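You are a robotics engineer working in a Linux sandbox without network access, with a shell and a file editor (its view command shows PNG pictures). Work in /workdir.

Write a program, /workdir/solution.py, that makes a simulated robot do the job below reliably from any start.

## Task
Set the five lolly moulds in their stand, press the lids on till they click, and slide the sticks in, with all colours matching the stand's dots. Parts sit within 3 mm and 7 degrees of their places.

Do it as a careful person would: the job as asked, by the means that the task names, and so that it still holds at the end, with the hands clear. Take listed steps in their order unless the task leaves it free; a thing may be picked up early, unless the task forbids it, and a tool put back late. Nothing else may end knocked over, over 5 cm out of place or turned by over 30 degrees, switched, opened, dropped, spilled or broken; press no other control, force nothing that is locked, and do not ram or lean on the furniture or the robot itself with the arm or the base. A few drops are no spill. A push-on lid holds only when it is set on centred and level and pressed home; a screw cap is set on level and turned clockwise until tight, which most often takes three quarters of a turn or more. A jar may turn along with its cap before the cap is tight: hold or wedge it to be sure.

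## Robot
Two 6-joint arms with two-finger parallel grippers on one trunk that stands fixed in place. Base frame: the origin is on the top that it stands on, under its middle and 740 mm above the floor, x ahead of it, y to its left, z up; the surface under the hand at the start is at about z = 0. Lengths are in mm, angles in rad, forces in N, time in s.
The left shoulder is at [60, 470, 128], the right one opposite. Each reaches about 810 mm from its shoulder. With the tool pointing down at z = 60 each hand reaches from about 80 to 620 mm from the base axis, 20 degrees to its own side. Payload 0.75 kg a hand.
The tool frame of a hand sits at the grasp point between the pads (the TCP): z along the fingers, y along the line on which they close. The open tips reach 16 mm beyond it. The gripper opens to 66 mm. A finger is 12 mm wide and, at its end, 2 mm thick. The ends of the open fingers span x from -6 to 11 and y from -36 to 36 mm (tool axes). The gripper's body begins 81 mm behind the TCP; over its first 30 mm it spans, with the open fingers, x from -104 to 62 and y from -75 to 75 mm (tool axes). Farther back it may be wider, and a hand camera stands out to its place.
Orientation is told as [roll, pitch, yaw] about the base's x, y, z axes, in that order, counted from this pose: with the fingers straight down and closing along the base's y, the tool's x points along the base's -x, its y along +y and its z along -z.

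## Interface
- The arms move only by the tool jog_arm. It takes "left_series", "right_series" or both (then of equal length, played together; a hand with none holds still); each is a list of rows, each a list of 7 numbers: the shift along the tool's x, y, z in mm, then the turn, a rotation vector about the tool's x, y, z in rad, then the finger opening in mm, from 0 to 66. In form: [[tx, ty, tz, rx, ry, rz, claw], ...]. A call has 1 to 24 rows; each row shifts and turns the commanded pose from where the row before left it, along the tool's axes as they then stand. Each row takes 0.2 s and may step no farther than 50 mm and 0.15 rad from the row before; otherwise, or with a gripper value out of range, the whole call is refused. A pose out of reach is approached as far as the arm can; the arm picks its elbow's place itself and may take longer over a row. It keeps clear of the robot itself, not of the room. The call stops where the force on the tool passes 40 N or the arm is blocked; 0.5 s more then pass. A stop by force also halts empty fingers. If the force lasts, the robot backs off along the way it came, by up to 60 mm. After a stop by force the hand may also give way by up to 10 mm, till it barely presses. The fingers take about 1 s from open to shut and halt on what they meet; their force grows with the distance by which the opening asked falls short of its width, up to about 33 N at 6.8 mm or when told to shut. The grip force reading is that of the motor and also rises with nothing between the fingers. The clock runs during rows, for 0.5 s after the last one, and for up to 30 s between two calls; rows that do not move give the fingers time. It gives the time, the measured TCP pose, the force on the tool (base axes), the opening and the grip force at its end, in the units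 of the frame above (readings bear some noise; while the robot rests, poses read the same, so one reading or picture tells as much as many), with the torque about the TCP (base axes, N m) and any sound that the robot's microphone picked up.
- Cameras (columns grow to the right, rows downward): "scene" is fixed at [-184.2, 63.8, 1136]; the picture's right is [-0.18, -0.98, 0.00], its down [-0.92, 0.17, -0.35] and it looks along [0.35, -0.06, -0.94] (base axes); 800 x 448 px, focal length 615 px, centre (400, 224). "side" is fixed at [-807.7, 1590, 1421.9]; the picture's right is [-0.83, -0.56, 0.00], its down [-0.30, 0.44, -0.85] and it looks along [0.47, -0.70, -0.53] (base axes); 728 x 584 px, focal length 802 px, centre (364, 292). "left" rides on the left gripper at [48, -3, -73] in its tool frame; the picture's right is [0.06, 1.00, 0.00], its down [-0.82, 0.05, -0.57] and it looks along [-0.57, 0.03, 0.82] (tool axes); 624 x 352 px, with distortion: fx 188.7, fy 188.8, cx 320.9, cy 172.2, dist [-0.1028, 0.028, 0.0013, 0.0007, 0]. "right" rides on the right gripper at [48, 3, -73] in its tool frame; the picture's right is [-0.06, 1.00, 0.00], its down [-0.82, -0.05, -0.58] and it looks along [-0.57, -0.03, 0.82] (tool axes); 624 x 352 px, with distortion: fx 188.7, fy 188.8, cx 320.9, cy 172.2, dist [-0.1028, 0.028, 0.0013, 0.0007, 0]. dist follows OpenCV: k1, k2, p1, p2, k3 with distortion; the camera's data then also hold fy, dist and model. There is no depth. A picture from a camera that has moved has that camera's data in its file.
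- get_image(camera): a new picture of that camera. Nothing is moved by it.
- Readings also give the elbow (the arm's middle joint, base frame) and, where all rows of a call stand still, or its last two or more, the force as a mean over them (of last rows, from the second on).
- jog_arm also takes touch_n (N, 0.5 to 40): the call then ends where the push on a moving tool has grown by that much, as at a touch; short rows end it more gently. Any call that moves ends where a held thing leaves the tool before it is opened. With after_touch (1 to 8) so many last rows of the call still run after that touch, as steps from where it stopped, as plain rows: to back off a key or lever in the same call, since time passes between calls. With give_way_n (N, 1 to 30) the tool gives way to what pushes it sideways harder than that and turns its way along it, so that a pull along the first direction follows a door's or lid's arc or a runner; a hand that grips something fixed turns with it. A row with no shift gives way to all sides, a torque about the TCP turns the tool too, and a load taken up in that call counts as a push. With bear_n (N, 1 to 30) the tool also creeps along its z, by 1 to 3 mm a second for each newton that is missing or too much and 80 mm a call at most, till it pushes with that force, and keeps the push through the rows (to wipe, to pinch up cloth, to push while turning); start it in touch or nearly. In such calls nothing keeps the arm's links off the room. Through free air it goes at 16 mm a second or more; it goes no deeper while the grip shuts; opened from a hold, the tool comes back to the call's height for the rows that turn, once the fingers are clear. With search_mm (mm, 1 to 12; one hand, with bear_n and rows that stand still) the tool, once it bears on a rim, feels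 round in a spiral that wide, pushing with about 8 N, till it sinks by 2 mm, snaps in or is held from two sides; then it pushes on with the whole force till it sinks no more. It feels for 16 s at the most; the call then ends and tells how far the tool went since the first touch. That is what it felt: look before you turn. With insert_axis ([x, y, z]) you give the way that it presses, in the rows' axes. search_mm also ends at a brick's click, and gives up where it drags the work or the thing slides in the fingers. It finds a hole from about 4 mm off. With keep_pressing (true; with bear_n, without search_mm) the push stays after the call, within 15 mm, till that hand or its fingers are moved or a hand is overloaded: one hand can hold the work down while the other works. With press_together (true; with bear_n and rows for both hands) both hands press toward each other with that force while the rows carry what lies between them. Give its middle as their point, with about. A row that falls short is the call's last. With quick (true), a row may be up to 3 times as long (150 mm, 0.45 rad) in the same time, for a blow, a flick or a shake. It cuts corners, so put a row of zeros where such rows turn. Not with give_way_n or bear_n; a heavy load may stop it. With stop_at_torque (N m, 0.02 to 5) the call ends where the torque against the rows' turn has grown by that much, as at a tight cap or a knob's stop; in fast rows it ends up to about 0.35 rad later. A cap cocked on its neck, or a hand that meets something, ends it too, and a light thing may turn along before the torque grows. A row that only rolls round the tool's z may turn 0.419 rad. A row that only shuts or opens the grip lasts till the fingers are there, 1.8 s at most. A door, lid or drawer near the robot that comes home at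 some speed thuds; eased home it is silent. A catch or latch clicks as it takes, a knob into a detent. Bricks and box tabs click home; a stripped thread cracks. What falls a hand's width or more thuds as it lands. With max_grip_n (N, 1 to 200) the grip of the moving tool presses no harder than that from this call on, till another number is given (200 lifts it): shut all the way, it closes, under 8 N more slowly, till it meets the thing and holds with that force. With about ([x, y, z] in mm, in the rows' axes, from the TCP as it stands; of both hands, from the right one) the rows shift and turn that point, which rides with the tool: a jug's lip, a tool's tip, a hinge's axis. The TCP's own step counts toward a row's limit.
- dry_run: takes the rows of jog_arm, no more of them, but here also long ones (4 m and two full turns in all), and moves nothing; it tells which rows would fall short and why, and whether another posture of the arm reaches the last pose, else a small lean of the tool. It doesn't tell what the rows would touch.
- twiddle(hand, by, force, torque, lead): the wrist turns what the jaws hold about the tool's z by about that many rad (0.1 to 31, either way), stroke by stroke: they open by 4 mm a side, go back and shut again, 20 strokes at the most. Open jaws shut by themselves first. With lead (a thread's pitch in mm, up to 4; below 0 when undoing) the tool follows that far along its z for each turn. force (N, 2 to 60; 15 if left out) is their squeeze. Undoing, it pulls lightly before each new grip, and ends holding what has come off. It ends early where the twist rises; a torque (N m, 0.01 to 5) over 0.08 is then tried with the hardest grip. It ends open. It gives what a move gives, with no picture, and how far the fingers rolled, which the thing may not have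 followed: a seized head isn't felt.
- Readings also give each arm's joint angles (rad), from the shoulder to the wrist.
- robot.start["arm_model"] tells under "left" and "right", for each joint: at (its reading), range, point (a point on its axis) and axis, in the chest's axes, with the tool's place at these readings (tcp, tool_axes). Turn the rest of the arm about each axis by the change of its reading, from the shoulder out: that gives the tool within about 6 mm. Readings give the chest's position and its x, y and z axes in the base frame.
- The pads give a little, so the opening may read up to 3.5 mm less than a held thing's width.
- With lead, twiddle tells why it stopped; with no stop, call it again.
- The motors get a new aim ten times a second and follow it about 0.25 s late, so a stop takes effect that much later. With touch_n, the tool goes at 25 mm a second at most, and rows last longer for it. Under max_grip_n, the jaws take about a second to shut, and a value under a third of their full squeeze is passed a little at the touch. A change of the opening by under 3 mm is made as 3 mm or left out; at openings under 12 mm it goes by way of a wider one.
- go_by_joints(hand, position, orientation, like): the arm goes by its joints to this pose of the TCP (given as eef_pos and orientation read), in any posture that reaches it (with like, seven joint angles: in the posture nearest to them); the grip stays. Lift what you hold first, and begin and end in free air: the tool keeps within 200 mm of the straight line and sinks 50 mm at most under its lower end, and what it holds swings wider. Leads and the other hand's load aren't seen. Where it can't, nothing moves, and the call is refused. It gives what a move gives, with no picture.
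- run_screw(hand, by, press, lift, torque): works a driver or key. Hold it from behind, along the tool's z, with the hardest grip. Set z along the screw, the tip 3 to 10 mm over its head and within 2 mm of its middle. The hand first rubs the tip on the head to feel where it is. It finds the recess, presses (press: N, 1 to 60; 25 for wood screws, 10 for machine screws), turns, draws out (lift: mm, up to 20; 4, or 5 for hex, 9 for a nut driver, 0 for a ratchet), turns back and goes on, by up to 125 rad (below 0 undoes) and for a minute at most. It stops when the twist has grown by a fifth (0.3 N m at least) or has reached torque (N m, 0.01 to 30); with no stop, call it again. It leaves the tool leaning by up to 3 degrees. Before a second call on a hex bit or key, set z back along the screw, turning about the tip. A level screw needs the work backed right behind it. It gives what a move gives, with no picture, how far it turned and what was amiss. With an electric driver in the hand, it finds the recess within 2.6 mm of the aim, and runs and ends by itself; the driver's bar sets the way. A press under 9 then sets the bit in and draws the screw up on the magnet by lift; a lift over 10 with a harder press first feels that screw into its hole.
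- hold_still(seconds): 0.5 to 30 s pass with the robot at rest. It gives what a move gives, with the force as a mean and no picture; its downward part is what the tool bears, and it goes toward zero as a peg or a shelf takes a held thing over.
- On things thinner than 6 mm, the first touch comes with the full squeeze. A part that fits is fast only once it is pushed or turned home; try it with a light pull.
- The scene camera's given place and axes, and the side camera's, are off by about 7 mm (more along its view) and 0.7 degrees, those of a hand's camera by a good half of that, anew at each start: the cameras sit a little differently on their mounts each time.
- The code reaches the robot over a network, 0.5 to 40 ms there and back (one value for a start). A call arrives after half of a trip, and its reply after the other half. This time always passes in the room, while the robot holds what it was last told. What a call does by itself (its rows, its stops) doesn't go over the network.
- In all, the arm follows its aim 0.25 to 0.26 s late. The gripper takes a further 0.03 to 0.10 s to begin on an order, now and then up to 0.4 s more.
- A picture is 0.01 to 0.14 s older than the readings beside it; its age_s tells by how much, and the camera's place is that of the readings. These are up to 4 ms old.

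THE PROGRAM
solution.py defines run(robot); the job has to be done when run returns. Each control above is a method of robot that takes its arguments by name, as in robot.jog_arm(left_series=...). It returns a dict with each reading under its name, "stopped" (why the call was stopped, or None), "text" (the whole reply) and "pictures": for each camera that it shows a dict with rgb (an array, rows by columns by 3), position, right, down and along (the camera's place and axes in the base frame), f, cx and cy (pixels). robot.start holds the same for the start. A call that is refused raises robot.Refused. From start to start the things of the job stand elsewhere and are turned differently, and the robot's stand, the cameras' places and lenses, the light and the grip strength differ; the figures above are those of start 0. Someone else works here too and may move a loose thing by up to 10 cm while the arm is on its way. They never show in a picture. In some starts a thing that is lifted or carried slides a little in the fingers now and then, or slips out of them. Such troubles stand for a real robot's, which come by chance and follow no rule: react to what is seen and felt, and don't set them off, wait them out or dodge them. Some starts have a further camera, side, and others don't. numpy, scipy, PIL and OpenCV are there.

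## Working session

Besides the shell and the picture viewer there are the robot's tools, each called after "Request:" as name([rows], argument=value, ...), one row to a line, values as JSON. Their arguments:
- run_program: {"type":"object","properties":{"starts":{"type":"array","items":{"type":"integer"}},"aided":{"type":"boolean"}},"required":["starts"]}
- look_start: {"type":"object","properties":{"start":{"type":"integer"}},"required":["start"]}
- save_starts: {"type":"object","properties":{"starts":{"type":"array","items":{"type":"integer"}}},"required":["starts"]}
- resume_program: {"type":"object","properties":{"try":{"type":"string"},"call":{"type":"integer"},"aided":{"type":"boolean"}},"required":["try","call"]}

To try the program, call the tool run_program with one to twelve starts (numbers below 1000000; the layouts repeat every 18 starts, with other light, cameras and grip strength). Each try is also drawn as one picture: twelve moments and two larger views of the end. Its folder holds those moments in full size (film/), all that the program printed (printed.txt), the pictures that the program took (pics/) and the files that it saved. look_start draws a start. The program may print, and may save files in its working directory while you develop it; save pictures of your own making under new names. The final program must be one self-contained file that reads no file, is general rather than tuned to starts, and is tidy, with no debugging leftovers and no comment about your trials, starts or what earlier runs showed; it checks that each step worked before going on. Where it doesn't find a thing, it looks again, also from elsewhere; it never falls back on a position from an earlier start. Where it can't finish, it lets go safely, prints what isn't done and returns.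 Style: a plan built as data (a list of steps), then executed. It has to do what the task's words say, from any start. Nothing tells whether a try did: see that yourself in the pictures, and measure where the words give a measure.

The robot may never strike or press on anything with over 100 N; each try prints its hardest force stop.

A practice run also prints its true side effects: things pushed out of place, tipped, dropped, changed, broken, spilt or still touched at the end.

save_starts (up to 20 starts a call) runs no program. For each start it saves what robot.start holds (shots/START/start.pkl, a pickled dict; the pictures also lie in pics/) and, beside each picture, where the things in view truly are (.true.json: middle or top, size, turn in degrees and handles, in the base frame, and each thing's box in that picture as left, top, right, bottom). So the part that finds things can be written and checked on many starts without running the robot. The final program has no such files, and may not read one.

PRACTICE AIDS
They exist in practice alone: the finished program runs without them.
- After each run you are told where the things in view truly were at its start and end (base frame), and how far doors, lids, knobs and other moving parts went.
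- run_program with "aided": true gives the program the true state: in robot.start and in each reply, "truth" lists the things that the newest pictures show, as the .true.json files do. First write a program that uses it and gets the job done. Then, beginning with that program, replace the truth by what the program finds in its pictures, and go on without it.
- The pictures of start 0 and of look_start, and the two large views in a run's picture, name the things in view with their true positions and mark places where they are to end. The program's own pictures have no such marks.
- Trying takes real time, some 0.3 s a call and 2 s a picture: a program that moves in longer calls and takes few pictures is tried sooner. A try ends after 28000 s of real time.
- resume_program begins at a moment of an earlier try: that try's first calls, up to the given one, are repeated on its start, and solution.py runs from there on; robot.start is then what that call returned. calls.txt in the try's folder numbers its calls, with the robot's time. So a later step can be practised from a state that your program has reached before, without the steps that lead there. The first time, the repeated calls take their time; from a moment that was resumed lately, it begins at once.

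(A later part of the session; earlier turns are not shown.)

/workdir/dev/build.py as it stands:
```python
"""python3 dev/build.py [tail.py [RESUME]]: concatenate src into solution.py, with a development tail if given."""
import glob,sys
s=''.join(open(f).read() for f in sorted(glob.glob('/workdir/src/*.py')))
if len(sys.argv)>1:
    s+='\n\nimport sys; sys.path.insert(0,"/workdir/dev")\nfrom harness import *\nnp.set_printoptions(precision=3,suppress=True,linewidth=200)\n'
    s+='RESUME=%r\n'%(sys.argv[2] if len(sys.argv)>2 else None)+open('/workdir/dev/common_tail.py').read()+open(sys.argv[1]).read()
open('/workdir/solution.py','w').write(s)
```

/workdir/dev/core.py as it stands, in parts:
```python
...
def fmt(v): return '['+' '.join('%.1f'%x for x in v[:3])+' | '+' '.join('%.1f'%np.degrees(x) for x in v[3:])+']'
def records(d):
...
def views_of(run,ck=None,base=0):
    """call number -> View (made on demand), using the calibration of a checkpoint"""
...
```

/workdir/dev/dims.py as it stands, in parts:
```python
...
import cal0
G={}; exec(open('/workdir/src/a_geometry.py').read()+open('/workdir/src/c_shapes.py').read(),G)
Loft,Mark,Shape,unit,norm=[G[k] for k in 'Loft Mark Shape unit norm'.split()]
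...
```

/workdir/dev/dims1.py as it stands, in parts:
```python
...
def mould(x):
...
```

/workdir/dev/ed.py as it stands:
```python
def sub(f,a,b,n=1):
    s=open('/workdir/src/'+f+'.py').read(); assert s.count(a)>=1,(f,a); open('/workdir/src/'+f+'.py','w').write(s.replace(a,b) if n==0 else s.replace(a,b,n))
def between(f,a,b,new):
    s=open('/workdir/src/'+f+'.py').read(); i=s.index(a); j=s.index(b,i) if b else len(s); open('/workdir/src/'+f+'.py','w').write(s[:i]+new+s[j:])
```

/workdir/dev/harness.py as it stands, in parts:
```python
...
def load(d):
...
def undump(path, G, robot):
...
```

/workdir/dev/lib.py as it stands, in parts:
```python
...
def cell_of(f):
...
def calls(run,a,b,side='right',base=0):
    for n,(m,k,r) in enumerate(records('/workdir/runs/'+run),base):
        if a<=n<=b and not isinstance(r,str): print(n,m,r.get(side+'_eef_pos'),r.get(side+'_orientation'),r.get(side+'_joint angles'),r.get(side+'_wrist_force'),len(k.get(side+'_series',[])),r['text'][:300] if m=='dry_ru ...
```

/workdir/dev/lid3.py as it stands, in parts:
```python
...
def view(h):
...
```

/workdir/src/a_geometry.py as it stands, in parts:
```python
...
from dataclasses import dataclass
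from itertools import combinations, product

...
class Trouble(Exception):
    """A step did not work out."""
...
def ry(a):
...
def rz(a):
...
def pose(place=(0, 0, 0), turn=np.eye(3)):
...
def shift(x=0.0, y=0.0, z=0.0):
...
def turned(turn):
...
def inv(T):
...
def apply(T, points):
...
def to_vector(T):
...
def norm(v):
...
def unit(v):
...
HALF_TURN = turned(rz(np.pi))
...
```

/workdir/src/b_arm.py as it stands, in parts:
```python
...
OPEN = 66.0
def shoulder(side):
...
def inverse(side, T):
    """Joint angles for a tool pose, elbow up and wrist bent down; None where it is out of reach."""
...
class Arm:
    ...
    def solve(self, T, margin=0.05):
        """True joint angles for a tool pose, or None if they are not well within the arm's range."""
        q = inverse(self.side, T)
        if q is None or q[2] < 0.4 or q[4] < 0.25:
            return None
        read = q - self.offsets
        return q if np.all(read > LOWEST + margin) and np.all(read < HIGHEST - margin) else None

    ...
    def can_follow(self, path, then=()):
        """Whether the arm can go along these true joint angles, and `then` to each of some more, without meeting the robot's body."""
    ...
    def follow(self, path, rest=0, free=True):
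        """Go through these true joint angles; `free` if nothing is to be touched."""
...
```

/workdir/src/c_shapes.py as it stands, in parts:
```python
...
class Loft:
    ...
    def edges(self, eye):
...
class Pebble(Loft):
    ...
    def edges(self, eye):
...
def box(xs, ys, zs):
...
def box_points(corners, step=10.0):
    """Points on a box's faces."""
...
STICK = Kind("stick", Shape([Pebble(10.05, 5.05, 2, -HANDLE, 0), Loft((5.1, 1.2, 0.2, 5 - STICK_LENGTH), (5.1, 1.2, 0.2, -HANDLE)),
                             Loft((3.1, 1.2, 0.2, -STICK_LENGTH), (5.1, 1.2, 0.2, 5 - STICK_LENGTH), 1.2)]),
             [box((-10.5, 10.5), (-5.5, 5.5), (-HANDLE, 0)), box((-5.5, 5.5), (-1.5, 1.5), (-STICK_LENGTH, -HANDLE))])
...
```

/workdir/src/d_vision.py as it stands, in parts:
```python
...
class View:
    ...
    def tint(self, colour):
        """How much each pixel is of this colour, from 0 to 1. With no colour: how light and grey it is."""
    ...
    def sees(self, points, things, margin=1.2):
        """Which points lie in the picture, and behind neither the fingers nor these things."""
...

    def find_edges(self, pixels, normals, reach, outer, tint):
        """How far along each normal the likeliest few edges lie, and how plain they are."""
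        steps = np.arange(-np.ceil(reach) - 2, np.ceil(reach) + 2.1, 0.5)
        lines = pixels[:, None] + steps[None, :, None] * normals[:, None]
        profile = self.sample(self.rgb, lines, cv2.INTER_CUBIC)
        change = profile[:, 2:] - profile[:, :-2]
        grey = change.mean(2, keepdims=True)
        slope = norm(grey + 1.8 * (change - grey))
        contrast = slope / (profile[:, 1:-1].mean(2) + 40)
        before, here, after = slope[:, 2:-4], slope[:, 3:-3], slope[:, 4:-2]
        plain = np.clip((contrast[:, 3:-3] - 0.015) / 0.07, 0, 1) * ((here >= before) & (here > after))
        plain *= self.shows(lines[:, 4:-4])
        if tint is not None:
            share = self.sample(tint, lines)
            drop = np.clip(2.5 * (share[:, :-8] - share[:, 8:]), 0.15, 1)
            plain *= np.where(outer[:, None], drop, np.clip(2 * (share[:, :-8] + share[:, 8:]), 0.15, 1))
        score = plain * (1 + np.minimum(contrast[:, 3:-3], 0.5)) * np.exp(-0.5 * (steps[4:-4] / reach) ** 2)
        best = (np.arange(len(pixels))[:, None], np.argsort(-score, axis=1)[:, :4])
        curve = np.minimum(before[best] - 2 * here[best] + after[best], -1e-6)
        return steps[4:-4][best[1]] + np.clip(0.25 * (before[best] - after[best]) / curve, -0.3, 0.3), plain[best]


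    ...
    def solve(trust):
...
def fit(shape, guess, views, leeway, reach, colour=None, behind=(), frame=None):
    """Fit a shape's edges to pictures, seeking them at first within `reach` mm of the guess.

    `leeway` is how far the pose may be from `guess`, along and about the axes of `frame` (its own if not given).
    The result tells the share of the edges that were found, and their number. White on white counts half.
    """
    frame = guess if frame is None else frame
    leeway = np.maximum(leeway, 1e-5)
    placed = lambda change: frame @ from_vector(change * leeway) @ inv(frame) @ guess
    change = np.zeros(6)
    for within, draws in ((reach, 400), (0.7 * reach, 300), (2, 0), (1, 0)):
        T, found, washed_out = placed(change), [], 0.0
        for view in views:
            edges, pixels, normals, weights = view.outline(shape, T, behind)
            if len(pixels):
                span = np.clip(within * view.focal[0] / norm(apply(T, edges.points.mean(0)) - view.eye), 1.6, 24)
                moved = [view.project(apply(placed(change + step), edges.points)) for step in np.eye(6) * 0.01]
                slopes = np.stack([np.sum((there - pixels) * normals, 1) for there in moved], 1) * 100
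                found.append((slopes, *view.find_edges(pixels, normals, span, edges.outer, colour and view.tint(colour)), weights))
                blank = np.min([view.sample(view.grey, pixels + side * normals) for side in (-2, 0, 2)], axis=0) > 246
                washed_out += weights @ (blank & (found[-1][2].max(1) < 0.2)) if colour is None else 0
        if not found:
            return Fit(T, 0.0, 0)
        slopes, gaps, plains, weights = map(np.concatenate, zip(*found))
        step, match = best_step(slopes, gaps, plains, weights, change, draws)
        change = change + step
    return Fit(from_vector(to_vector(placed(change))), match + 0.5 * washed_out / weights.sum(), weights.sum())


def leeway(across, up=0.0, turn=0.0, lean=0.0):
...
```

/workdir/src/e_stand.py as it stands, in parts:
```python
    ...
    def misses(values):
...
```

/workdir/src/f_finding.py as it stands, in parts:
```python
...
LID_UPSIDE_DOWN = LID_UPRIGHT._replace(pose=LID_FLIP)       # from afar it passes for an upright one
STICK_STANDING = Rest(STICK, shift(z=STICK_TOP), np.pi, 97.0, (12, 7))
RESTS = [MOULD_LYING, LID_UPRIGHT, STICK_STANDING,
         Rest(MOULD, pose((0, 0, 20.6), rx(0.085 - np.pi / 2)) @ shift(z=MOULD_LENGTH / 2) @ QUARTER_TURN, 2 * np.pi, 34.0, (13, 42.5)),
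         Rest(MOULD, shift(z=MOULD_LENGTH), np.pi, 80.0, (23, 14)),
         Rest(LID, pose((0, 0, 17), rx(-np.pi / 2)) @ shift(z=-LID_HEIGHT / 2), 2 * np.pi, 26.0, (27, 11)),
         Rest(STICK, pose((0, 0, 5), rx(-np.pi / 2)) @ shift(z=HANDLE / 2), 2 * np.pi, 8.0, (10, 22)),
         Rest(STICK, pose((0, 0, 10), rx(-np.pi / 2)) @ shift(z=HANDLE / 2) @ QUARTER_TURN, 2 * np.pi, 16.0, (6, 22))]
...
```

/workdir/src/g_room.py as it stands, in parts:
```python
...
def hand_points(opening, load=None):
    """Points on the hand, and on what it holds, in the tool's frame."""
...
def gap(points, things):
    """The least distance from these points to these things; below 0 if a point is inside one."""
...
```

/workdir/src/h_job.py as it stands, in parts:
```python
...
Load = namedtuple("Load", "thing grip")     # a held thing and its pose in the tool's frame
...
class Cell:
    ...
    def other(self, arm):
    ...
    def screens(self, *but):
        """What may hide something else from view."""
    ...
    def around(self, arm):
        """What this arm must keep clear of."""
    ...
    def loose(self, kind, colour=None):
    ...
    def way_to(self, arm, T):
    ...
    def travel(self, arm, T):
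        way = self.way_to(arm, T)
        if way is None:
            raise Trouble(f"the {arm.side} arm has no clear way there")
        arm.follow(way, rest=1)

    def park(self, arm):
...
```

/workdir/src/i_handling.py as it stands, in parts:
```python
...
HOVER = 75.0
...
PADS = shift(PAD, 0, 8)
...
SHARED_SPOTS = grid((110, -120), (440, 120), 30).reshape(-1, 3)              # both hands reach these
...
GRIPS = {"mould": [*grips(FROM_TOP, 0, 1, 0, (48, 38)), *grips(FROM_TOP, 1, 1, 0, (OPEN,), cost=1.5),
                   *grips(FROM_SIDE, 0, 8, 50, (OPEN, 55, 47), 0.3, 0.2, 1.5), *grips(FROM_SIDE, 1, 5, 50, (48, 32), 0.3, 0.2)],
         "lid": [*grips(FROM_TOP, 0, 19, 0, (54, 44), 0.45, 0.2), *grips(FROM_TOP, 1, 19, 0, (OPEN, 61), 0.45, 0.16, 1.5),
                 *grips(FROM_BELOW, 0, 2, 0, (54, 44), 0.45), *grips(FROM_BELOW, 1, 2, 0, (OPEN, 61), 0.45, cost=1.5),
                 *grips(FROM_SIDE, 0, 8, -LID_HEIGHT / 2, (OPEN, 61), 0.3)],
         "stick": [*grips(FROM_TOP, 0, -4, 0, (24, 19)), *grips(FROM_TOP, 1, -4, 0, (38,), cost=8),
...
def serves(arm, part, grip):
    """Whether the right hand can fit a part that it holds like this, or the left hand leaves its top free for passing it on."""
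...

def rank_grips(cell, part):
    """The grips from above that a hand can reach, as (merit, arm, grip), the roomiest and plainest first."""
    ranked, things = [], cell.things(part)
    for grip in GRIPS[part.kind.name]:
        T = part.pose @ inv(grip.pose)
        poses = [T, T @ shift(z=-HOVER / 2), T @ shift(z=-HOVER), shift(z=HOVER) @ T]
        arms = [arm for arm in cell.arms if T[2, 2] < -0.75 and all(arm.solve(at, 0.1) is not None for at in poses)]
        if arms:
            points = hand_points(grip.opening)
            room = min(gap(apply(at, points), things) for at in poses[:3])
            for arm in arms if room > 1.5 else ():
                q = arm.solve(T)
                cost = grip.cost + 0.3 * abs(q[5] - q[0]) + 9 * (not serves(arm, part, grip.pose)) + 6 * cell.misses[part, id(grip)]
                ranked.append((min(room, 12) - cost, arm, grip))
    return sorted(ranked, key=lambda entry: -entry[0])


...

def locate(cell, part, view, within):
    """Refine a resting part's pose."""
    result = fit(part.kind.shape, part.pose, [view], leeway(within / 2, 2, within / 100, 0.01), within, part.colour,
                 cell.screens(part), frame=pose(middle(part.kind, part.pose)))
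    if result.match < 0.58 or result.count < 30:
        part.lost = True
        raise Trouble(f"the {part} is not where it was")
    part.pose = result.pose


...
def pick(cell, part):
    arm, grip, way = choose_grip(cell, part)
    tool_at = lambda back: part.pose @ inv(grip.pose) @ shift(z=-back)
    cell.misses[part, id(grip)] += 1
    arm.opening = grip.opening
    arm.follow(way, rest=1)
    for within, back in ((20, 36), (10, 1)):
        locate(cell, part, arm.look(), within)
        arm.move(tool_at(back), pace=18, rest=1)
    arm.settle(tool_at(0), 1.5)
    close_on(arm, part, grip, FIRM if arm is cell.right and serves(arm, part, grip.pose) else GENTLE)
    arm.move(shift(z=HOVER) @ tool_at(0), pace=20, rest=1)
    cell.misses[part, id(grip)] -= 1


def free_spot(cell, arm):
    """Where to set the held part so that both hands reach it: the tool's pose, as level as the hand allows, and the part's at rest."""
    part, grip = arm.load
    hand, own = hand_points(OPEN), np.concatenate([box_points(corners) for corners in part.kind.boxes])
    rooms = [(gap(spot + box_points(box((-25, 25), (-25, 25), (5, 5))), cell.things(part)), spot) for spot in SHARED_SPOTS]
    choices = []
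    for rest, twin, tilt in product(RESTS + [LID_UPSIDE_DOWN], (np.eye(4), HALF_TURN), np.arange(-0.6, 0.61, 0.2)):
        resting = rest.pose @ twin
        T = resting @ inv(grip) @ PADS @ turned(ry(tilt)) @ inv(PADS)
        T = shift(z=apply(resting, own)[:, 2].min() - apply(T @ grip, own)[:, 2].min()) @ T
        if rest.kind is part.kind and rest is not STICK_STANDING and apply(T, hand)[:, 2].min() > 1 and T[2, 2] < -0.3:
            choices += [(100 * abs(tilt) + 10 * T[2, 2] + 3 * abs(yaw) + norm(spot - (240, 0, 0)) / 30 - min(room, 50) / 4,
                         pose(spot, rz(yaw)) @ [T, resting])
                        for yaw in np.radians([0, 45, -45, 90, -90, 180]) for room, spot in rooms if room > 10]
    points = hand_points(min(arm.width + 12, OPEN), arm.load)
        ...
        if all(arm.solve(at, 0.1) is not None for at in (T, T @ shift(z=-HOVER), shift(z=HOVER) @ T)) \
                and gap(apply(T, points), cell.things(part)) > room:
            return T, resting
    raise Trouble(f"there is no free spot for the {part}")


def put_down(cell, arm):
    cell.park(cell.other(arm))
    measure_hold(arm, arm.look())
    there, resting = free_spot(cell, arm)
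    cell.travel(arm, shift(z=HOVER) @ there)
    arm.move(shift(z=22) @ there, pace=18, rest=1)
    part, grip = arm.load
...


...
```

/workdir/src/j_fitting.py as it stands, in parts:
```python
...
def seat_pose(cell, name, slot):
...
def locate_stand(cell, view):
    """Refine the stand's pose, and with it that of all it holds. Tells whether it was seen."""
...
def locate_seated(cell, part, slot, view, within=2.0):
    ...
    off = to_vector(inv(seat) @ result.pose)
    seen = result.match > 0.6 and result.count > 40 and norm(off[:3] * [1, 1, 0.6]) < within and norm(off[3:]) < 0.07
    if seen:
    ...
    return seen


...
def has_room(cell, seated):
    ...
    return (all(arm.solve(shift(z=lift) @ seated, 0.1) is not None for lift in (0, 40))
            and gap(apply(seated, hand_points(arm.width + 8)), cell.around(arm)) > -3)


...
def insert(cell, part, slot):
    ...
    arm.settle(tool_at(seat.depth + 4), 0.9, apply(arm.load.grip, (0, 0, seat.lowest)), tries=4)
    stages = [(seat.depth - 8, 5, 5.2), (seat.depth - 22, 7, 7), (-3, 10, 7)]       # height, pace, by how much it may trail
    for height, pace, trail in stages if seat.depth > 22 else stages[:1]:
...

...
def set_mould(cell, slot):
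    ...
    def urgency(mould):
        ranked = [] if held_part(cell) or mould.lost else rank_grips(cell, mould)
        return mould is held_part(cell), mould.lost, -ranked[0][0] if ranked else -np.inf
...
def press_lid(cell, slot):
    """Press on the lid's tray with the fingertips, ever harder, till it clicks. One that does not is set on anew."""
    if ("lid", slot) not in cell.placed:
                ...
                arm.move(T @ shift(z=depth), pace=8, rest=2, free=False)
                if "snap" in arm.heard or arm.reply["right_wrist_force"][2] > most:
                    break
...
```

View /tmp/a.png

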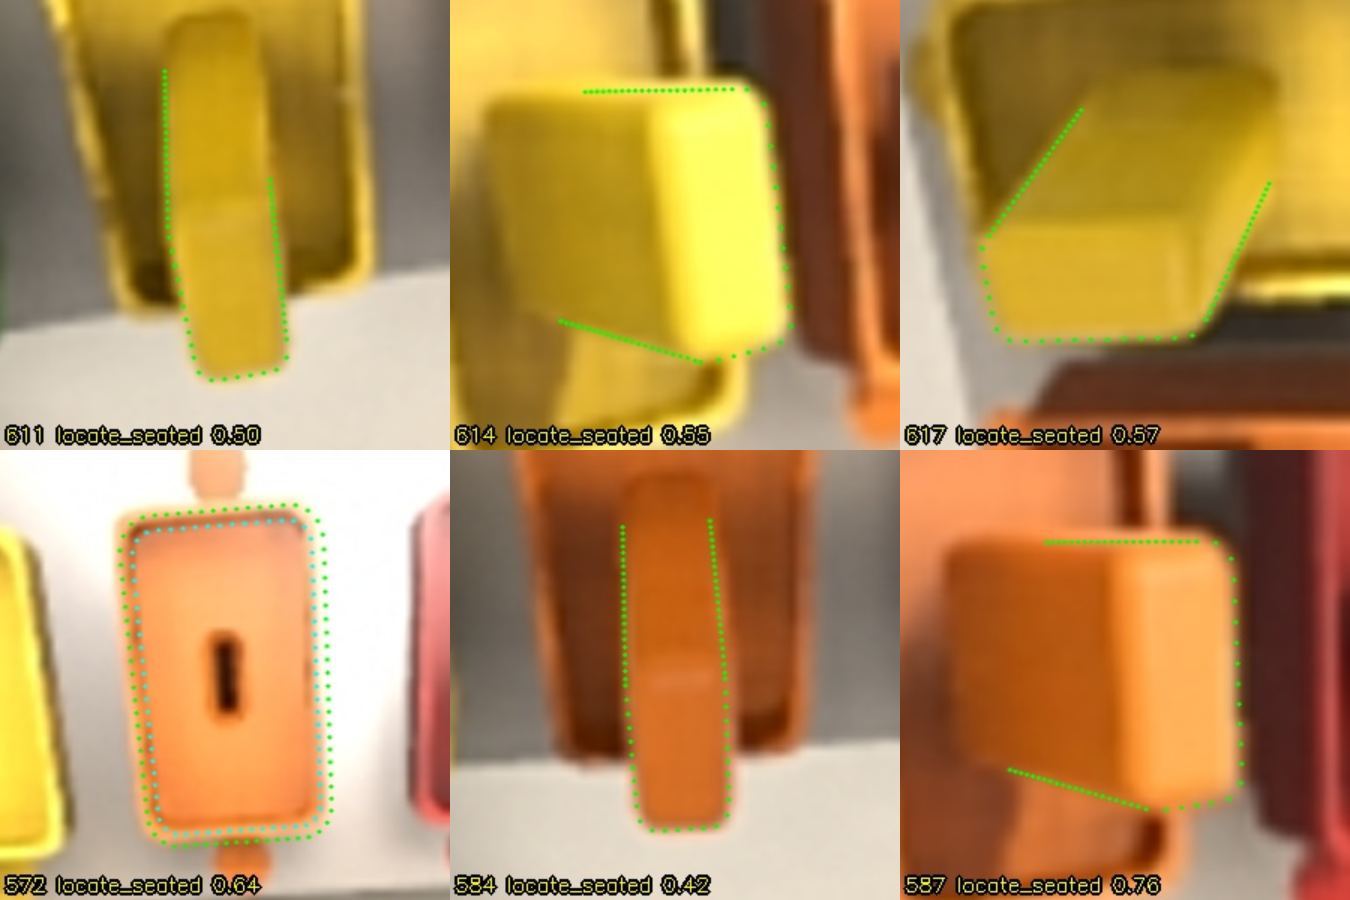

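```bash
cd /workdir && python3 - <<'E'
exec(open('dev/ed.py').read())
sub('d_vision','''    change = np.zeros(6)
    for within, draws''','''    change, alike = np.zeros(6), [thing for thing in behind if colour and thing.colour == colour]
    for within, draws''')
sub('d_vision','''                found.append((slopes, *view.find_edges(pixels, normals, span, edges.outer, colour and view.tint(colour)), weights))
''','''                colour_ends = edges.outer & view.sees(2 * apply(T, edges.points) - view.eye, alike)
                found.append((slopes, *view.find_edges(pixels, normals, span, colour_ends, colour and view.tint(colour)), weights))
''')
sub('d_vision','def find_edges(self, pixels, normals, reach, outer, tint):','def find_edges(self, pixels, normals, reach, colour_ends, tint):')
sub('d_vision','np.where(outer[:, None], drop','np.where(colour_ends[:, None], drop')
E
cat > dev/ss.py <<'E'
exec(open('/workdir/dev/lib.py').read())
import re
for run in sorted(glob.glob('/workdir/runs/02[45]_*')):
    run=os.path.basename(run); L=open('/workdir/runs/'+run+'/log.txt').read().splitlines()
    cks=[(int(l.split()[0]),int(l.split()[5])-1) for l in L if 'ckpt slide stick' in l]
    _,V=views_of(run); pos=[];neg=[]
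    for (n,slot),(m,_) in zip(cks,cks[1:]+[(9999,0)]):
        c=cell_of('%s/ck/%d.pkl'%(run,n))
        ns=[int(l.split()[0]) for l in L if 'locate_seated' in l and n<int(l.split()[0])<=m and float(l.split()[-1].strip(']') or l.split()[-2])>140]
        for k in ns[:3]:
            v=V[k]; locate_stand(c,v)
            for s in range(slot,min(slot+3,5)):
                st=c.loose(STICK,c.colours[s])[0]
                r=fit(STICK.shape,seat_pose(c,'stick',s),[v],leeway(1.5,1,.03,.01),4,st.colour,c.screens(st))
                (pos if s==slot else neg).append('%s%.2f'%(st.colour[0],r.match) if r.count>40 else '-')
    print(run,'POS',*pos,'\n     NEG',*neg)
E
python3 dev/ss.py
```

```text
024_start36 POS r0.98 r0.94 o0.98 o0.97 y0.81 y0.95 g0.87 b1.00 
     NEG o0.36 y0.32 o0.51 y0.39 y0.36 g0.28 - g0.43 g0.36 b0.25 g0.42 b0.33 b0.25
024_start38 POS r1.00 o0.90 o0.97 y0.98 y0.94 g0.84 g1.00 b0.98 
     NEG o0.52 y0.43 y0.50 g0.40 y0.59 g0.55 g0.65 b0.38 - b0.62 b0.51 -
024_start40 POS r0.89 r0.98 o0.71 o0.89 y1.00 y0.91 g1.00 g0.91 b0.98 b0.91 
     NEG o0.36 y0.39 - y0.30 y0.36 g0.31 - g0.28 g0.25 b0.24 g0.47 b0.35 b0.29 b0.79
024_start41 POS r0.97 o0.94 o0.92 y1.00 y0.97 g1.00 g0.89 b0.97 
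     NEG o0.56 y0.37 y0.51 g0.37 y0.49 g0.63 g0.62 b0.31 g0.68 b0.52 b0.38 b0.71
025_start42 POS r0.85 o0.72 o0.95 y1.00 y0.97 y0.97 g0.98 g0.90 b0.98 
     NEG o0.44 y0.28 y0.40 g0.31 y0.36 g0.30 g0.33 b0.25 g0.51 b0.31 - - b0.29 b0.57
025_start43 POS r1.00 r0.97 o0.97 o0.92 y1.00 y0.97 g0.79 g0.92 b1.00 
     NEG o0.38 y0.40 - y0.28 y0.43 g0.30 y0.45 g0.50 g0.36 b0.34 g0.40 b0.39 b0.47 -
025_start44 POS r0.97 o0.94 o0.92 y1.00 y0.94 g0.97 b0.97 
     NEG o0.42 y0.35 y0.46 g0.33 y0.54 g0.47 g0.36 b0.37 g0.60 b0.51 b0.26
025_start45 POS r1.00 r0.92 o1.00 o0.90 y0.93 y0.90 g0.92 g0.87 b1.00 
     NEG o0.37 y0.31 - y0.38 y0.42 g0.37 - g0.35 g0.27 b0.28 - b0.52 b0.37 b0.50
025_start46 POS r1.00 o0.78 o0.98 y1.00 y0.92 g1.00 g0.95 b0.92 
     NEG o0.53 y0.32 y0.45 g0.35 - g0.55 g0.50 b0.35 g0.57 b0.49 b0.36 b0.58
025_start48 POS r1.00 o1.00 o0.95 y0.91 y0.87 g1.00 b0.90 
     NEG o0.54 y0.40 y0.49 g0.40 - g0.45 g0.53 b0.34 g0.53 b0.45 b0.36
```

```bash
cd /workdir && cat > /tmp/a.py <<'E'
exec(open('/workdir/dev/lib.py').read())
for n,(m,k,r) in enumerate(records('/workdir/runs/025_start42')):
    if 78<=n<=100 and not isinstance(r,str):
        s='left'
        print(n,m,list(k)[:1],r.get(s+'_eef_pos'),r.get(s+'_orientation'),r.get(s+'_joint angles'),r.get(s+'_wrist_force'),len(k.get(s+'_series',[])),r['text'][:200].replace('\n',' ') if m=='dry_run' or n==91 else '')
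E
python3 /tmp/a.py
```

```text
78 jog_arm ['right_series'] [280.7, 360.5, 291.7] [0.065, -0.007, -0.503] [0.513, -0.356, 0.0, 1.723, -0.065, 1.77, -0.003] [0.2, -1.0, 0.3] 0 
79 get_image ['camera'] None None None None 0 
80 dry_run ['right_series'] None None None None 0 every row is in reach
81 jog_arm ['right_series'] [280.7, 360.5, 291.7] [0.065, -0.007, -0.503] [0.513, -0.356, 0.0, 1.723, -0.065, 1.77, -0.003] [-0.2, -0.3, -0.3] 0 
82 dry_run ['left_series'] None None None None 10 every row is in reach
83 jog_arm ['left_series'] [444.9, 131.9, 254.8] [-0.019, -0.094, -0.003] [0.74, 0.588, 0.0, 0.611, -0.051, 1.859, 0.719] [-9.2, 8.7, -6.5] 11 
84 get_image ['camera'] None None None None 0 
85 dry_run ['left_series'] None None None None 5 every row is in reach
86 jog_arm ['left_series'] [412.0, 27.0, 234.1] [-0.272, -0.274, 0.019] [0.916, 0.504, 0.0, 0.873, -0.051, 1.382, 0.897] [8.4, -10.4, 4.1] 6 
87 get_image ['camera'] None None None None 0 
88 dry_run ['left_series'] None None None None 5 every row is in reach
89 jog_arm ['left_series'] [320.3, 121.7, 262.7] [0.045, -0.047, -0.007] [0.958, 0.293, 0.0, 1.065, -0.066, 1.794, 0.937] [6.4, -7.5, 4.5] 6 
90 get_image ['camera'] None None None None 0 
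91 dry_run ['left_series'] None None None None 5 every row is in reach
92 jog_arm ['left_series'] [311.4, 7.2, 259.8] [-0.065, -0.087, 0.011] [1.091, 0.756, 0.0, 0.281, -0.052, 2.007, 1.073] [0.1, 3.6, 1.2] 6 
93 hold_still ['seconds'] [311.3, 7.2, 259.4] [-0.063, -0.087, 0.01] [1.093, 0.756, 0.0, 0.281, -0.052, 2.009, 1.073] [-0.3, 1.8, 0.1] 0 
94 go_by_joints ['hand'] [311.2, 7.1, 259.3] [-0.063, -0.087, 0.01] [1.093, 0.756, 0.0, 0.281, -0.052, 2.009, 1.073] [1.2, 2.2, 1.4] 0 
95 dry_run ['left_series'] None None None None 12 every row is in reach
96 jog_arm ['left_series'] [280.2, 360.4, 290.5] [0.061, -0.009, -0.508] [0.511, -0.36, 0.0, 1.73, -0.063, 1.765, -0.009] [3.4, -2.9, 3.1] 13 
97 go_by_joints ['hand'] [279.4, 360.3, 291.2] [0.059, -0.011, -0.509] [0.511, -0.363, 0.0, 1.73, -0.061, 1.765, -0.009] [1.4, -1.9, -0.6] 0 
98 go_by_joints ['hand'] [279.4, 360.3, 291.3] [0.059, -0.011, -0.509] [0.511, -0.363, 0.0, 1.73, -0.059, 1.765, -0.009] [2.6, -1.0, 0.9] 0 
99 dry_run ['right_series'] None None None None 0 every row is in reach
100 jog_arm ['right_series'] [279.4, 360.4, 291.5] [0.059, -0.012, -0.508] [0.511, -0.363, 0.0, 1.73, -0.059, 1.765, -0.009] [1.3, -2.3, 0.8] 0 
```

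```bash
cd /workdir && cat > /tmp/a.py <<'E'
exec(open('/workdir/dev/lib.py').read())
for run in sorted(glob.glob('/workdir/runs/02[45]*')):
    ck=sorted(glob.glob(run+'/ck/*.pkl'),key=lambda f:int(os.path.basename(f)[:-4]))[0]
    c=undump(ck,globals(),None); print(run[-11:],c.right.offsets,c.left.offsets)
    for n,(m,k,r) in enumerate(records(run)):
        if not isinstance(r,str) and m=='jog_arm' and 'out of reach' in r['text']:
            s='right' if 'right_series' in k else 'left'
            print('   ',n,r.get(s+'_eef_pos'),r.get(s+'_orientation'),r.get(s+'_joint angles'),len(k[s+'_series']),[l for l in r['text'].splitlines() if 'reach' in l])
E
python3 /tmp/a.py
```

```text
024_start36 [-0.004 -0.002  0.007 -0.039  0.039 -0.008] [ 0.007  0.001 -0.002  0.024 -0.025  0.045]
024_start38 [-0.043 -0.006  0.001  0.084  0.013  0.039] [-0.015  0.    -0.004  0.04  -0.008  0.016]
024_start40 [-0.035  0.001 -0.007  0.087  0.009  0.098] [ 0.     0.011 -0.007 -0.012  0.016 -0.051]
    361 [210.4, -507.2, 26.6] [-0.049, 0.164, 0.414] [-0.086, -0.325, 0.0, 2.662, -0.152, 0.934, -0.407] 3 ["right hand out of reach, approached as far as the arm can: row 2 (row 2: the arm would meet the robot's body; short by 6.0 mm and 0.0 rad)"]
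024_start41 [-0.008  0.008 -0.012 -0.005 -0.001 -0.002] [-0.003  0.002 -0.008  0.016 -0.026  0.002]
025_start42 [ 0.021  0.002  0.002 -0.082  0.011 -0.025] [-0.014 -0.003  0.004  0.057 -0.011  0.005]
025_start43 [-0.006 -0.004  0.006  0.018  0.015 -0.037] [ 0.016  0.008  0.003 -0.041  0.004  0.026]
025_start44 [-0.001 -0.005  0.004  0.029 -0.012 -0.012] [ 0.001  0.009 -0.009 -0.039  0.05  -0.113]
    488 [157.6, -339.4, 24.0] [-0.028, 0.002, 0.412] [0.958, -0.368, 0.0, 2.693, -0.031, 0.833, 0.565] 3 ["right hand out of reach, approached as far as the arm can: row 2 (row 2: the arm would meet the robot's body; short by 5.0 mm and 0.0 rad)"]
025_start45 [-0.007  0.004 -0.007  0.026  0.011  0.019] [-0.002  0.004 -0.004 -0.008  0.023  0.025]
    836 [232.1, -420.0, 36.6] [-0.007, -0.024, -0.996] [0.312, -0.36, 0.0, 2.632, -0.033, 0.869, 1.33] 3 ["right hand out of reach, approached as far as the arm can: row 2 (row 2: the arm would meet the robot's body; short by 16.0 mm and 0.0 rad)"]
025_start46 [ 0.004  0.002 -0.    -0.031  0.004  0.032] [ 0.     0.007 -0.003  0.016 -0.015  0.044]
    395 [184.6, -358.7, 39.6] [-0.206, -0.127, -0.335] [0.944, -0.293, 0.0, 2.588, -0.211, 1.019, 1.417] 3 ["right hand out of reach, approached as far as the arm can: row 2 (row 2: the arm would meet the robot's body; short by 16.0 mm and 0.0 rad)"]
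025_start48 [-0.008  0.001 -0.005  0.011 -0.005  0.007] [ 0.012  0.003 -0.006 -0.026 -0.019  0.021]
```

```bash
cd /workdir && cat > /tmp/a.py <<'E'
exec(open('/workdir/dev/lib.py').read())
for run,a,b in (('025_start45',829,850),('025_start46',388,396)):
  for n,(m,k,r) in enumerate(records('/workdir/runs/'+run)):
    if a<=n<=b and not isinstance(r,str) and m!='get_image':
        s='right'
        print(n,m,r.get(s+'_eef_pos'),r.get(s+'_orientation'),r.get(s+'_joint angles'),len(k.get(s+'_series',[])),(k.get(s+'_series') or [[0]])[-1][-1],r['text'][:250].replace('\n',' ') if m=='dry_run' else '')
import collections,re
C=collections.Counter()
for run in sorted(glob.glob('/workdir/runs/02[45]*')):
    for m,k,r in records(run):
        if m=='dry_run' and not isinstance(r,str): C[re.sub(r'[-\d.]+','N',r['text'])[:130]]+=1
for t,n in C.most_common(12): print(n,repr(t))
E
python3 /tmp/a.py
```

```text
829 jog_arm [359.9, -216.0, 161.0] [-0.014, -0.021, 0.037] [0.714, 0.127, 0.0, 1.635, -0.023, 1.372, 0.682] 3 13.0 
830 dry_run None None None 11 13.0 every row is in reach
831 dry_run None None None 18 13.0 every row is in reach
832 jog_arm [232.8, -420.1, 94.2] [0.023, -0.037, -0.998] [0.314, -0.529, 0.0, 2.524, -0.033, 1.115, 1.325] 12 66.0 
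834 jog_arm [232.2, -421.0, 53.7] [-0.005, -0.026, -1.004] [0.307, -0.415, 0.0, 2.602, -0.033, 0.953, 1.33] 4 66.0 
836 jog_arm [232.1, -420.0, 36.6] [-0.007, -0.024, -0.996] [0.312, -0.36, 0.0, 2.632, -0.033, 0.869, 1.33] 3 66.0 
837 hold_still [231.8, -420.1, 36.3] [-0.007, -0.024, -0.996] [0.312, -0.36, 0.0, 2.634, -0.033, 0.869, 1.328] 0 0 
838 jog_arm [232.6, -419.5, 63.5] [0.007, -0.028, -0.997] [0.312, -0.447, 0.0, 2.583, -0.03, 0.991, 1.323] 2 66.0 
839 dry_run None None None 14 66.0 every row is in reach
840 jog_arm [298.8, -402.4, 289.5] [-0.021, -0.011, 0.327] [0.291, -0.354, 0.0, 1.726, -0.021, 1.759, -0.04] 15 66.0 
841 go_by_joints [299.2, -402.5, 289.7] [-0.021, -0.014, 0.326] [0.291, -0.354, 0.0, 1.726, -0.021, 1.758, -0.04] 0 0 
842 go_by_joints [299.2, -402.5, 289.8] [-0.021, -0.014, 0.326] [0.291, -0.354, 0.0, 1.726, -0.021, 1.756, -0.038] 0 0 
843 go_by_joints [299.2, -402.5, 289.8] [-0.021, -0.014, 0.326] [0.291, -0.354, 0.0, 1.726, -0.021, 1.756, -0.038] 0 0 
844 dry_run None None None 18 66.0 every row is in reach
845 dry_run None None None 16 66.0 right hand would fall short: row 14, 15, 16 (row 14: the arm would meet the robot's body; short by 18.0 mm and 0.0 rad; no clear posture reaches the last pose from here; it does with the tool turned by [-0.262, 0.052, -0.017] rad about the base axes)
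846 dry_run None None None 7 66.0 every row is in reach
847 dry_run None None None 14 66.0 every row is in reach
848 jog_arm [230.4, -406.3, 98.1] [-0.129, -0.019, 0.565] [0.497, -0.529, 0.0, 2.515, -0.141, 1.133, -0.009] 8 54 
850 jog_arm [230.2, -410.9, 57.0] [-0.129, -0.002, 0.581] [0.476, -0.431, 0.0, 2.608, -0.157, 0.958, -0.016] 4 54 
388 dry_run None None None 16 13.0 right hand would fall short: row 14, 15, 16 (row 14: the arm would meet the robot's body; short by 12.0 mm and 0.0 rad; no clear posture reaches the last pose from here; it does with the tool turned by [-0.244, 0.087, 0.035] rad about the base axes)
389 dry_run None None None 8 13.0 every row is in reach
390 dry_run None None None 15 13.0 every row is in reach
391 jog_arm [179.4, -347.5, 94.4] [-0.169, -0.125, -0.333] [0.988, -0.438, 0.0, 2.477, -0.171, 1.243, 1.398] 9 54 
393 jog_arm [182.8, -354.7, 58.1] [-0.204, -0.127, -0.342] [0.96, -0.339, 0.0, 2.548, -0.195, 1.107, 1.417] 4 54 
395 jog_arm [184.6, -358.7, 39.6] [-0.206, -0.127, -0.335] [0.944, -0.293, 0.0, 2.588, -0.211, 1.019, 1.417] 3 54 
396 hold_still [184.5, -359.2, 39.3] [-0.206, -0.127, -0.337] [0.942, -0.293, 0.0, 2.59, -0.211, 1.018, 1.417] 0 0 
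1491 'every row is in reach'
12 "right hand would fall short: row N, N, N (row N: the arm would meet the robot's body; short by N mm and N rad; no clear posture re"
10 "right hand would fall short: row N (row N: the arm would meet the robot's body; short by N mm and N rad; no clear posture reaches "
4 "right hand would fall short: row N, N (row N: the arm would meet the robot's body; short by N mm and N rad; no clear posture reach"
3 "right hand would fall short: row N, N, N, N, N, N (row N: the arm would meet the robot's body; short by N mm and N rad; no clear p"
2 "right hand would fall short: row N, N, N, N, N, N, N (row N: the arm would meet the robot's body; short by N mm and N rad; no clea"
1 "right hand would fall short: row N, N, N, N, N (row N: the arm would meet the robot's body; short by N mm and N rad; no clear post"
1 "right hand would fall short: row N, N, N, N (row N: the arm would meet the robot's body; short by N mm and N rad; no clear posture"
```

```bash
cd /workdir && python3 - <<'E'
exec(open('dev/ed.py').read())
sub('b_arm','if q is None or q[2] < 0.4 or q[4] < 0.25:','if q is None or q[2] < 0.35 + margin or q[4] < 0.25:')
between('i_handling','def rank_grips(','def locate(','''def reachable_grips(cell, kind, resting, margin=0.1):
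    """The grips from above that a hand can reach on a part that rests like this, as (arm, grip)."""
    for grip, arm in product(GRIPS[kind.name], cell.arms):
        T = resting @ inv(grip.pose)
        if T[2, 2] < -0.75 and all(arm.solve(at, margin) is not None for at in (T, T @ shift(z=-HOVER), shift(z=HOVER) @ T)):
            yield arm, grip


def rank_grips(cell, part):
    """The grips that there is room for, as (merit, arm, grip), the roomiest and plainest first."""
    ranked, things = [], cell.things(part)
    for arm, grip in reachable_grips(cell, part.kind, part.pose):
        T, points = part.pose @ inv(grip.pose), hand_points(grip.opening)
        room = min(gap(apply(T @ shift(z=-back), points), things) for back in (0, HOVER / 2, HOVER))
        if room > 1.5:
            q = arm.solve(T)
            cost = grip.cost + 0.3 * abs(q[5] - q[0]) + 9 * (not serves(arm, part, grip.pose)) + 6 * cell.misses[part, id(grip)]
            ranked.append((min(room, 12) - cost, arm, grip))
    return sorted(ranked, key=lambda entry: -entry[0])


def choose_grip(cell, part):
    for _, arm, grip in rank_grips(cell, part)[:150]:
        cell.park(cell.other(arm))
        T, arm.opening = part.pose @ inv(grip.pose), grip.opening
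        inward = pose(10 * unit((shoulder(arm.side) - T[:3, 3]) * [1, 1, 0]))
        descent = [inverse(arm.side, inward @ T @ shift(z=z)) for z in (-75, -60, -45, -30, -15, 0, 8)]
        way = cell.way_to(arm, T @ shift(z=-HOVER))
        if way is not None and arm.can_follow(way, descent):
            return arm, grip, way
    raise Trouble(f"there is no way to grip the {part}")


''')
sub('i_handling','''    arm.opening = grip.opening
    arm.follow(way, rest=1)''','''    arm.follow(way, rest=1)''')
sub('i_handling','''"""Where to set the held part so that both hands reach it: the tool's pose, as level as the hand allows, and the part's at rest."""''',
 '''"""Where to set the held part so that a grip that serves is in reach: the tool's pose, and the part's at rest."""''')
sub('i_handling','''                and gap(apply(T, points), cell.things(part)) > room:
            return T, resting''','''                and gap(apply(T, points), cell.things(part)) > room \\
                and any(serves(hand, part, new.pose) for hand, new in reachable_grips(cell, part.kind, resting, 0.25)):
            return T, resting''')
sub('i_handling','''    hand, own = hand_points(OPEN), np''','''    widest, own = hand_points(OPEN), np''')
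sub('i_handling','apply(T, hand)[:, 2].min() > 1','apply(T, widest)[:, 2].min() > 1')
sub('j_fitting','''                if "snap" in arm.heard or arm.reply["right_wrist_force"][2] > most:''','''                if arm.reply["right_wrist_force"][2] > (18 if "snap" in arm.heard else most):''')
sub('j_fitting','till it clicks. One that does not is set on anew.','till it has clicked and is home. One that does not click is set on anew.')
sub('j_fitting','''    seen = result.match > 0.6 and result.count > 40 and''','''    plain = result.match > (0.8 if part.kind is STICK else 0.6) and result.count > 40
    seen = plain and''')
sub('j_fitting','cell.around(arm)) > -3)','cell.around(arm)) > -4.5)')
sub('j_fitting','(-3, 10, 7)]','(-3, 10, 8)]')
E
cat > /tmp/a.py <<'E'
exec(open('/workdir/dev/lib.py').read())
c=cell_of('025_start45/ck/224.pkl')
for name in ('mould','lid','stick'):
  part=[p for p in c.parts if p.kind.name==name and p not in c.placed.values()][0]
  for arm in c.arms:
    for gi in np.random.default_rng(0).choice(len(GRIPS[name]),6).tolist()+[0]:
        g=GRIPS[name][gi]; arm.load=Load(part,g.pose); arm.width=30; t=time.time()
        try:
            T,rest=free_spot(c,arm); arm.load=None; part.pose=rest; R=rank_grips(c,part)
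            print(name,arm.side,gi,fmt(to_vector(rest)),'%.1fs'%(time.time()-t),R[0][1].side,serves(R[0][1],part,R[0][2].pose))
        except Trouble as e: print(name,arm.side,gi,e,'%.1fs'%(time.time()-t))
        arm.load=None
E
python3 /tmp/a.py
```

```text
mould right 600 [260.0 102.3 24.2 | -65.7 65.7 71.5] 1.5s left True
mould right 449 [200.0 -47.7 24.2 | -65.7 65.7 71.5] 1.3s left True
mould right 360 [260.0 102.4 15.0 | -0.0 122.7 131.7] 2.1s left True
mould right 190 [200.0 -47.6 15.0 | -0.0 122.7 131.7] 1.9s left True
mould right 217 [200.0 -47.6 15.0 | -86.0 0.0 0.0] 1.9s left True
mould right 28 [260.0 102.4 15.0 | -86.0 0.0 0.0] 2.1s left True
mould right 0 [230.0 -60.0 85.0 | 0.0 0.0 0.0] 0.2s right True
mould left 600 [260.0 102.3 24.2 | -65.7 65.7 71.5] 1.6s left True
mould left 449 [289.9 89.9 24.2 | -33.3 80.4 36.2] 1.6s left True
mould left 360 [260.0 102.4 15.0 | -0.0 122.7 131.7] 2.2s left True
mould left 190 [260.0 102.4 15.0 | -0.0 122.7 131.7] 2.2s left True
mould left 217 [200.0 162.4 15.0 | -86.0 0.0 0.0] 1.8s left True
mould left 28 [260.0 102.4 15.0 | -86.0 0.0 0.0] 2.2s left True
mould left 0 [230.0 -30.0 85.0 | 0.0 0.0 0.0] 0.3s right True
lid right 333 [200.0 120.0 17.0 | 180.0 0.0 0.0] 0.7s left True
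lid right 249 [230.0 90.0 0.0 | 0.0 0.0 0.0] 2.7s right True
lid right 200 [230.0 -120.0 0.0 | 0.0 0.0 0.0] 2.4s right True
lid right 105 [290.0 60.0 0.0 | 0.0 0.0 -90.0] 2.4s right True
lid right 120 [260.0 60.0 0.0 | 0.0 0.0 45.0] 2.6s right True
lid right 16 [350.0 60.0 0.0 | 0.0 0.0 0.0] 1.9s right True
lid right 0 [230.0 -120.0 0.0 | 0.0 0.0 0.0] 2.3s right True
lid left 333 [260.0 60.0 17.0 | 0.0 -180.0 0.0] 0.7s left True
lid left 249 [290.0 60.0 0.0 | 0.0 0.0 180.0] 2.5s right True
lid left 200 [260.0 60.0 0.0 | 0.0 0.0 180.0] 2.7s right True
lid left 105 [290.0 60.0 0.0 | 0.0 0.0 0.0] 2.4s right True
lid left 120 [260.0 60.0 0.0 | 0.0 0.0 0.0] 2.8s right True
lid left 16 [260.0 60.0 0.0 | 0.0 0.0 0.0] 2.6s right True
lid left 0 [260.0 60.0 0.0 | 0.0 0.0 180.0] 2.7s right True
stick right 1195 [334.4 75.6 10.0 | -100.8 41.8 100.8] 1.3s left True
stick right 895 [184.4 -104.4 10.0 | -100.8 41.8 100.8] 2.3s right False
stick right 718 [395.6 105.6 5.0 | -84.9 35.2 -35.2] 2.8s left True
stick right 379 [252.0 -120.0 5.0 | 69.3 69.3 69.3] 2.9s right False
stick right 432 [395.6 105.6 5.0 | -84.9 35.2 -35.2] 2.7s left True
stick right 57 [110.0 -68.0 5.0 | -90.0 -0.0 -0.0] 2.4s left True
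stick right 0 [178.0 -120.0 10.0 | -127.3 0.0 127.3] 2.2s right False
stick left 1195 [380.0 112.0 10.0 | -69.3 69.3 69.3] 1.5s left True
stick left 895 [410.0 142.0 10.0 | -69.3 69.3 69.3] 1.4s left True
stick left 718 [380.0 112.0 5.0 | -90.0 -0.0 -0.0] 2.2s left True
stick left 379 [380.0 112.0 5.0 | -0.0 127.3 127.3] 2.3s left True
stick left 432 [410.0 142.0 5.0 | -90.0 -0.0 -0.0] 1.8s left True
stick left 57 [380.0 112.0 5.0 | -90.0 -0.0 -0.0] 2.3s left True
stick left 0 [124.4 135.6 10.0 | -100.8 41.8 100.8] 2.3s left True
```

```bash
cd /workdir && python3 - <<'E'
exec(open('dev/ed.py').read())
between('i_handling','def reachable_grips(','def choose_grip(','''def rank_grips(cell, part, resting, margin=0.1):
    """The grips from above on a part that rests like this, as (merit, arm, grip), the roomiest and plainest first."""
    ranked, things = [], cell.things(part)
    for grip, arm in product(GRIPS[part.kind.name], cell.arms):
        T = resting @ inv(grip.pose)
        if T[2, 2] < -0.75 and all(arm.solve(at, margin) is not None for at in (T, T @ shift(z=-HOVER), shift(z=HOVER) @ T)):
            q, points = arm.solve(T), hand_points(grip.opening)
            room = min(gap(apply(T @ shift(z=-back), points), things) for back in (0, HOVER / 2, HOVER))
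            cost = grip.cost + 0.3 * abs(q[5] - q[0]) + 9 * (not serves(arm, part, grip.pose)) + 6 * cell.misses[part, id(grip)]
            ranked += [(min(room, 12) - cost, arm, grip)] if room > 1.5 else []
    return sorted(ranked, key=lambda entry: -entry[0])


''')
sub('i_handling','rank_grips(cell, part)[:150]','rank_grips(cell, part, part.pose)[:150]')
sub('j_fitting','rank_grips(cell, mould)','rank_grips(cell, mould, mould.pose)')
between('i_handling','def free_spot(','def put_down(','''def free_spots(cell, arm):
    """Where the held part can be set down, as the tool's pose and the part's at rest; the roomiest and most level first."""
    part, grip = arm.load
    widest, own = hand_points(OPEN), np.concatenate([box_points(corners) for corners in part.kind.boxes])
    rooms = [(gap(spot + box_points(box((-25, 25), (-25, 25), (5, 5))), cell.things(part)), spot) for spot in SHARED_SPOTS]
    choices = []
    for rest, twin, tilt in product(RESTS + [LID_UPSIDE_DOWN], (np.eye(4), HALF_TURN), np.arange(-0.6, 0.61, 0.2)):
        resting = rest.pose @ twin
        T = resting @ inv(grip) @ PADS @ turned(ry(tilt)) @ inv(PADS)
        T = shift(z=apply(resting, own)[:, 2].min() - apply(T @ grip, own)[:, 2].min()) @ T
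        if rest.kind is part.kind and rest is not STICK_STANDING and apply(T, widest)[:, 2].min() > 1 and T[2, 2] < -0.3:
            choices += [(100 * abs(tilt) + 10 * T[2, 2] + 3 * abs(yaw) + norm(spot - (240, 0, 0)) / 30 - min(room, 50) / 4
                         + cell.chance.uniform(0, 2), pose(spot, rz(yaw)) @ [T, resting])
                        for yaw in np.radians([0, 45, -45, 90, -90, 180]) for room, spot in rooms if room > 10]
    points = hand_points(min(arm.width + 12, OPEN), arm.load)
    for room, (_, (T, resting)) in product((20, 6), sorted(choices, key=lambda choice: choice[0])[:1500]):
        if all(arm.solve(at, 0.1) is not None for at in (T, T @ shift(z=-HOVER), shift(z=HOVER) @ T)) \\
                and gap(apply(T, points), cell.things(part)) > room:
            yield T, resting


def choose_spot(cell, arm):
    """A free spot from which the held part can be taken up in a grip that serves; failing that, any."""
    part, spots = arm.load.thing, list(islice(free_spots(cell, arm), 40))
    if not spots:
        raise Trouble(f"there is no free spot for the {part}")
    return next((spot for spot in spots for _, taker, grip in rank_grips(cell, part, spot[1], 0.2)[:1]
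                 if serves(taker, part, grip.pose)), spots[0])


''')
sub('i_handling','there, resting = free_spot(cell, arm)','there, resting = choose_spot(cell, arm)')
sub('a_geometry','from itertools import combinations, product','from itertools import combinations, islice, product')
E
sed -i 's/free_spot(c,arm)/choose_spot(c,arm)/; s/rank_grips(c,part)/rank_grips(c,part,rest)/' /tmp/a.py; python3 /tmp/a.py | awk '{print $1,$2,$3,$4,$5,$6,$(NF-2),$(NF-1),$NF}' | column -c 200
```

```text
bash: column: command not found
```

```bash
cd /workdir && python3 /tmp/a.py | awk '{printf "%s %s %s %s %s %s %s %s%s", $1,$2,$3,$4,$5,$(NF-2),$(NF-1),$NF,(NR%3?" | ":"\n")}'
```

```text
mould right 600 [230.0 -17.7 2.6s left True | mould right 449 [200.0 -47.7 2.5s left True | mould right 360 [260.0 102.4 4.1s left True
mould right 190 [260.0 72.4 4.0s left True | mould right 217 [200.0 -47.6 3.6s left True | mould right 28 [260.0 102.4 4.2s left True
mould right 0 [230.0 -60.0 0.4s right True | mould left 600 [230.0 12.3 2.8s left True | mould left 449 [200.0 162.3 2.4s left True
mould left 360 [230.0 12.4 4.1s left True | mould left 190 [260.0 102.4 4.1s left True | mould left 217 [200.0 162.4 3.5s left True
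mould left 28 [260.0 102.4 4.2s left True | mould left 0 [230.0 -30.0 0.5s right True | lid right 333 [230.0 90.0 1.5s left True
lid right 249 [230.0 90.0 5.4s right True | lid right 200 [230.0 -120.0 4.5s right True | lid right 105 [290.0 60.0 5.0s right True
lid right 120 [260.0 60.0 4.9s right True | lid right 16 [230.0 90.0 5.6s right True | lid right 0 [230.0 -120.0 4.9s right True
lid left 333 [290.0 60.0 1.2s left True | lid left 249 [290.0 60.0 4.6s right True | lid left 200 [260.0 60.0 5.2s right True
lid left 105 [290.0 60.0 4.6s right True | lid left 120 [260.0 60.0 5.3s right True | lid left 16 [260.0 60.0 5.2s right True
lid left 0 [320.0 60.0 4.2s right True | stick right 1195 [178.0 120.0 4.9s left True | stick right 895 [184.4 135.6 4.2s left True
stick right 718 [230.0 112.0 7.6s left True | stick right 379 [222.0 120.0 11.7s left True | stick right 432 [184.4 135.6 6.9s left True
stick right 57 [110.0 -68.0 4.7s left True | stick right 0 [388.0 90.0 7.4s left True | stick left 1195 [200.0 142.0 4.3s left True
stick left 895 [200.0 142.0 4.3s left True | stick left 718 [230.0 112.0 7.4s left True | stick left 379 [230.0 112.0 7.3s left True
stick left 432 [184.4 135.6 6.5s left True | stick left 57 [230.0 112.0 7.4s left True | stick left 0 [184.4 135.6 4.5s left True
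```

```bash
cd /workdir && python3 dev/build.py dev/tail_run.py && python3 -m pyflakes solution.py 2>/dev/null | head -3; df -h /workdir | tail -1; du -sh runs
```

```text
/dev/vda        252G  6.4G   75G   8% /
4.8G	runs
```

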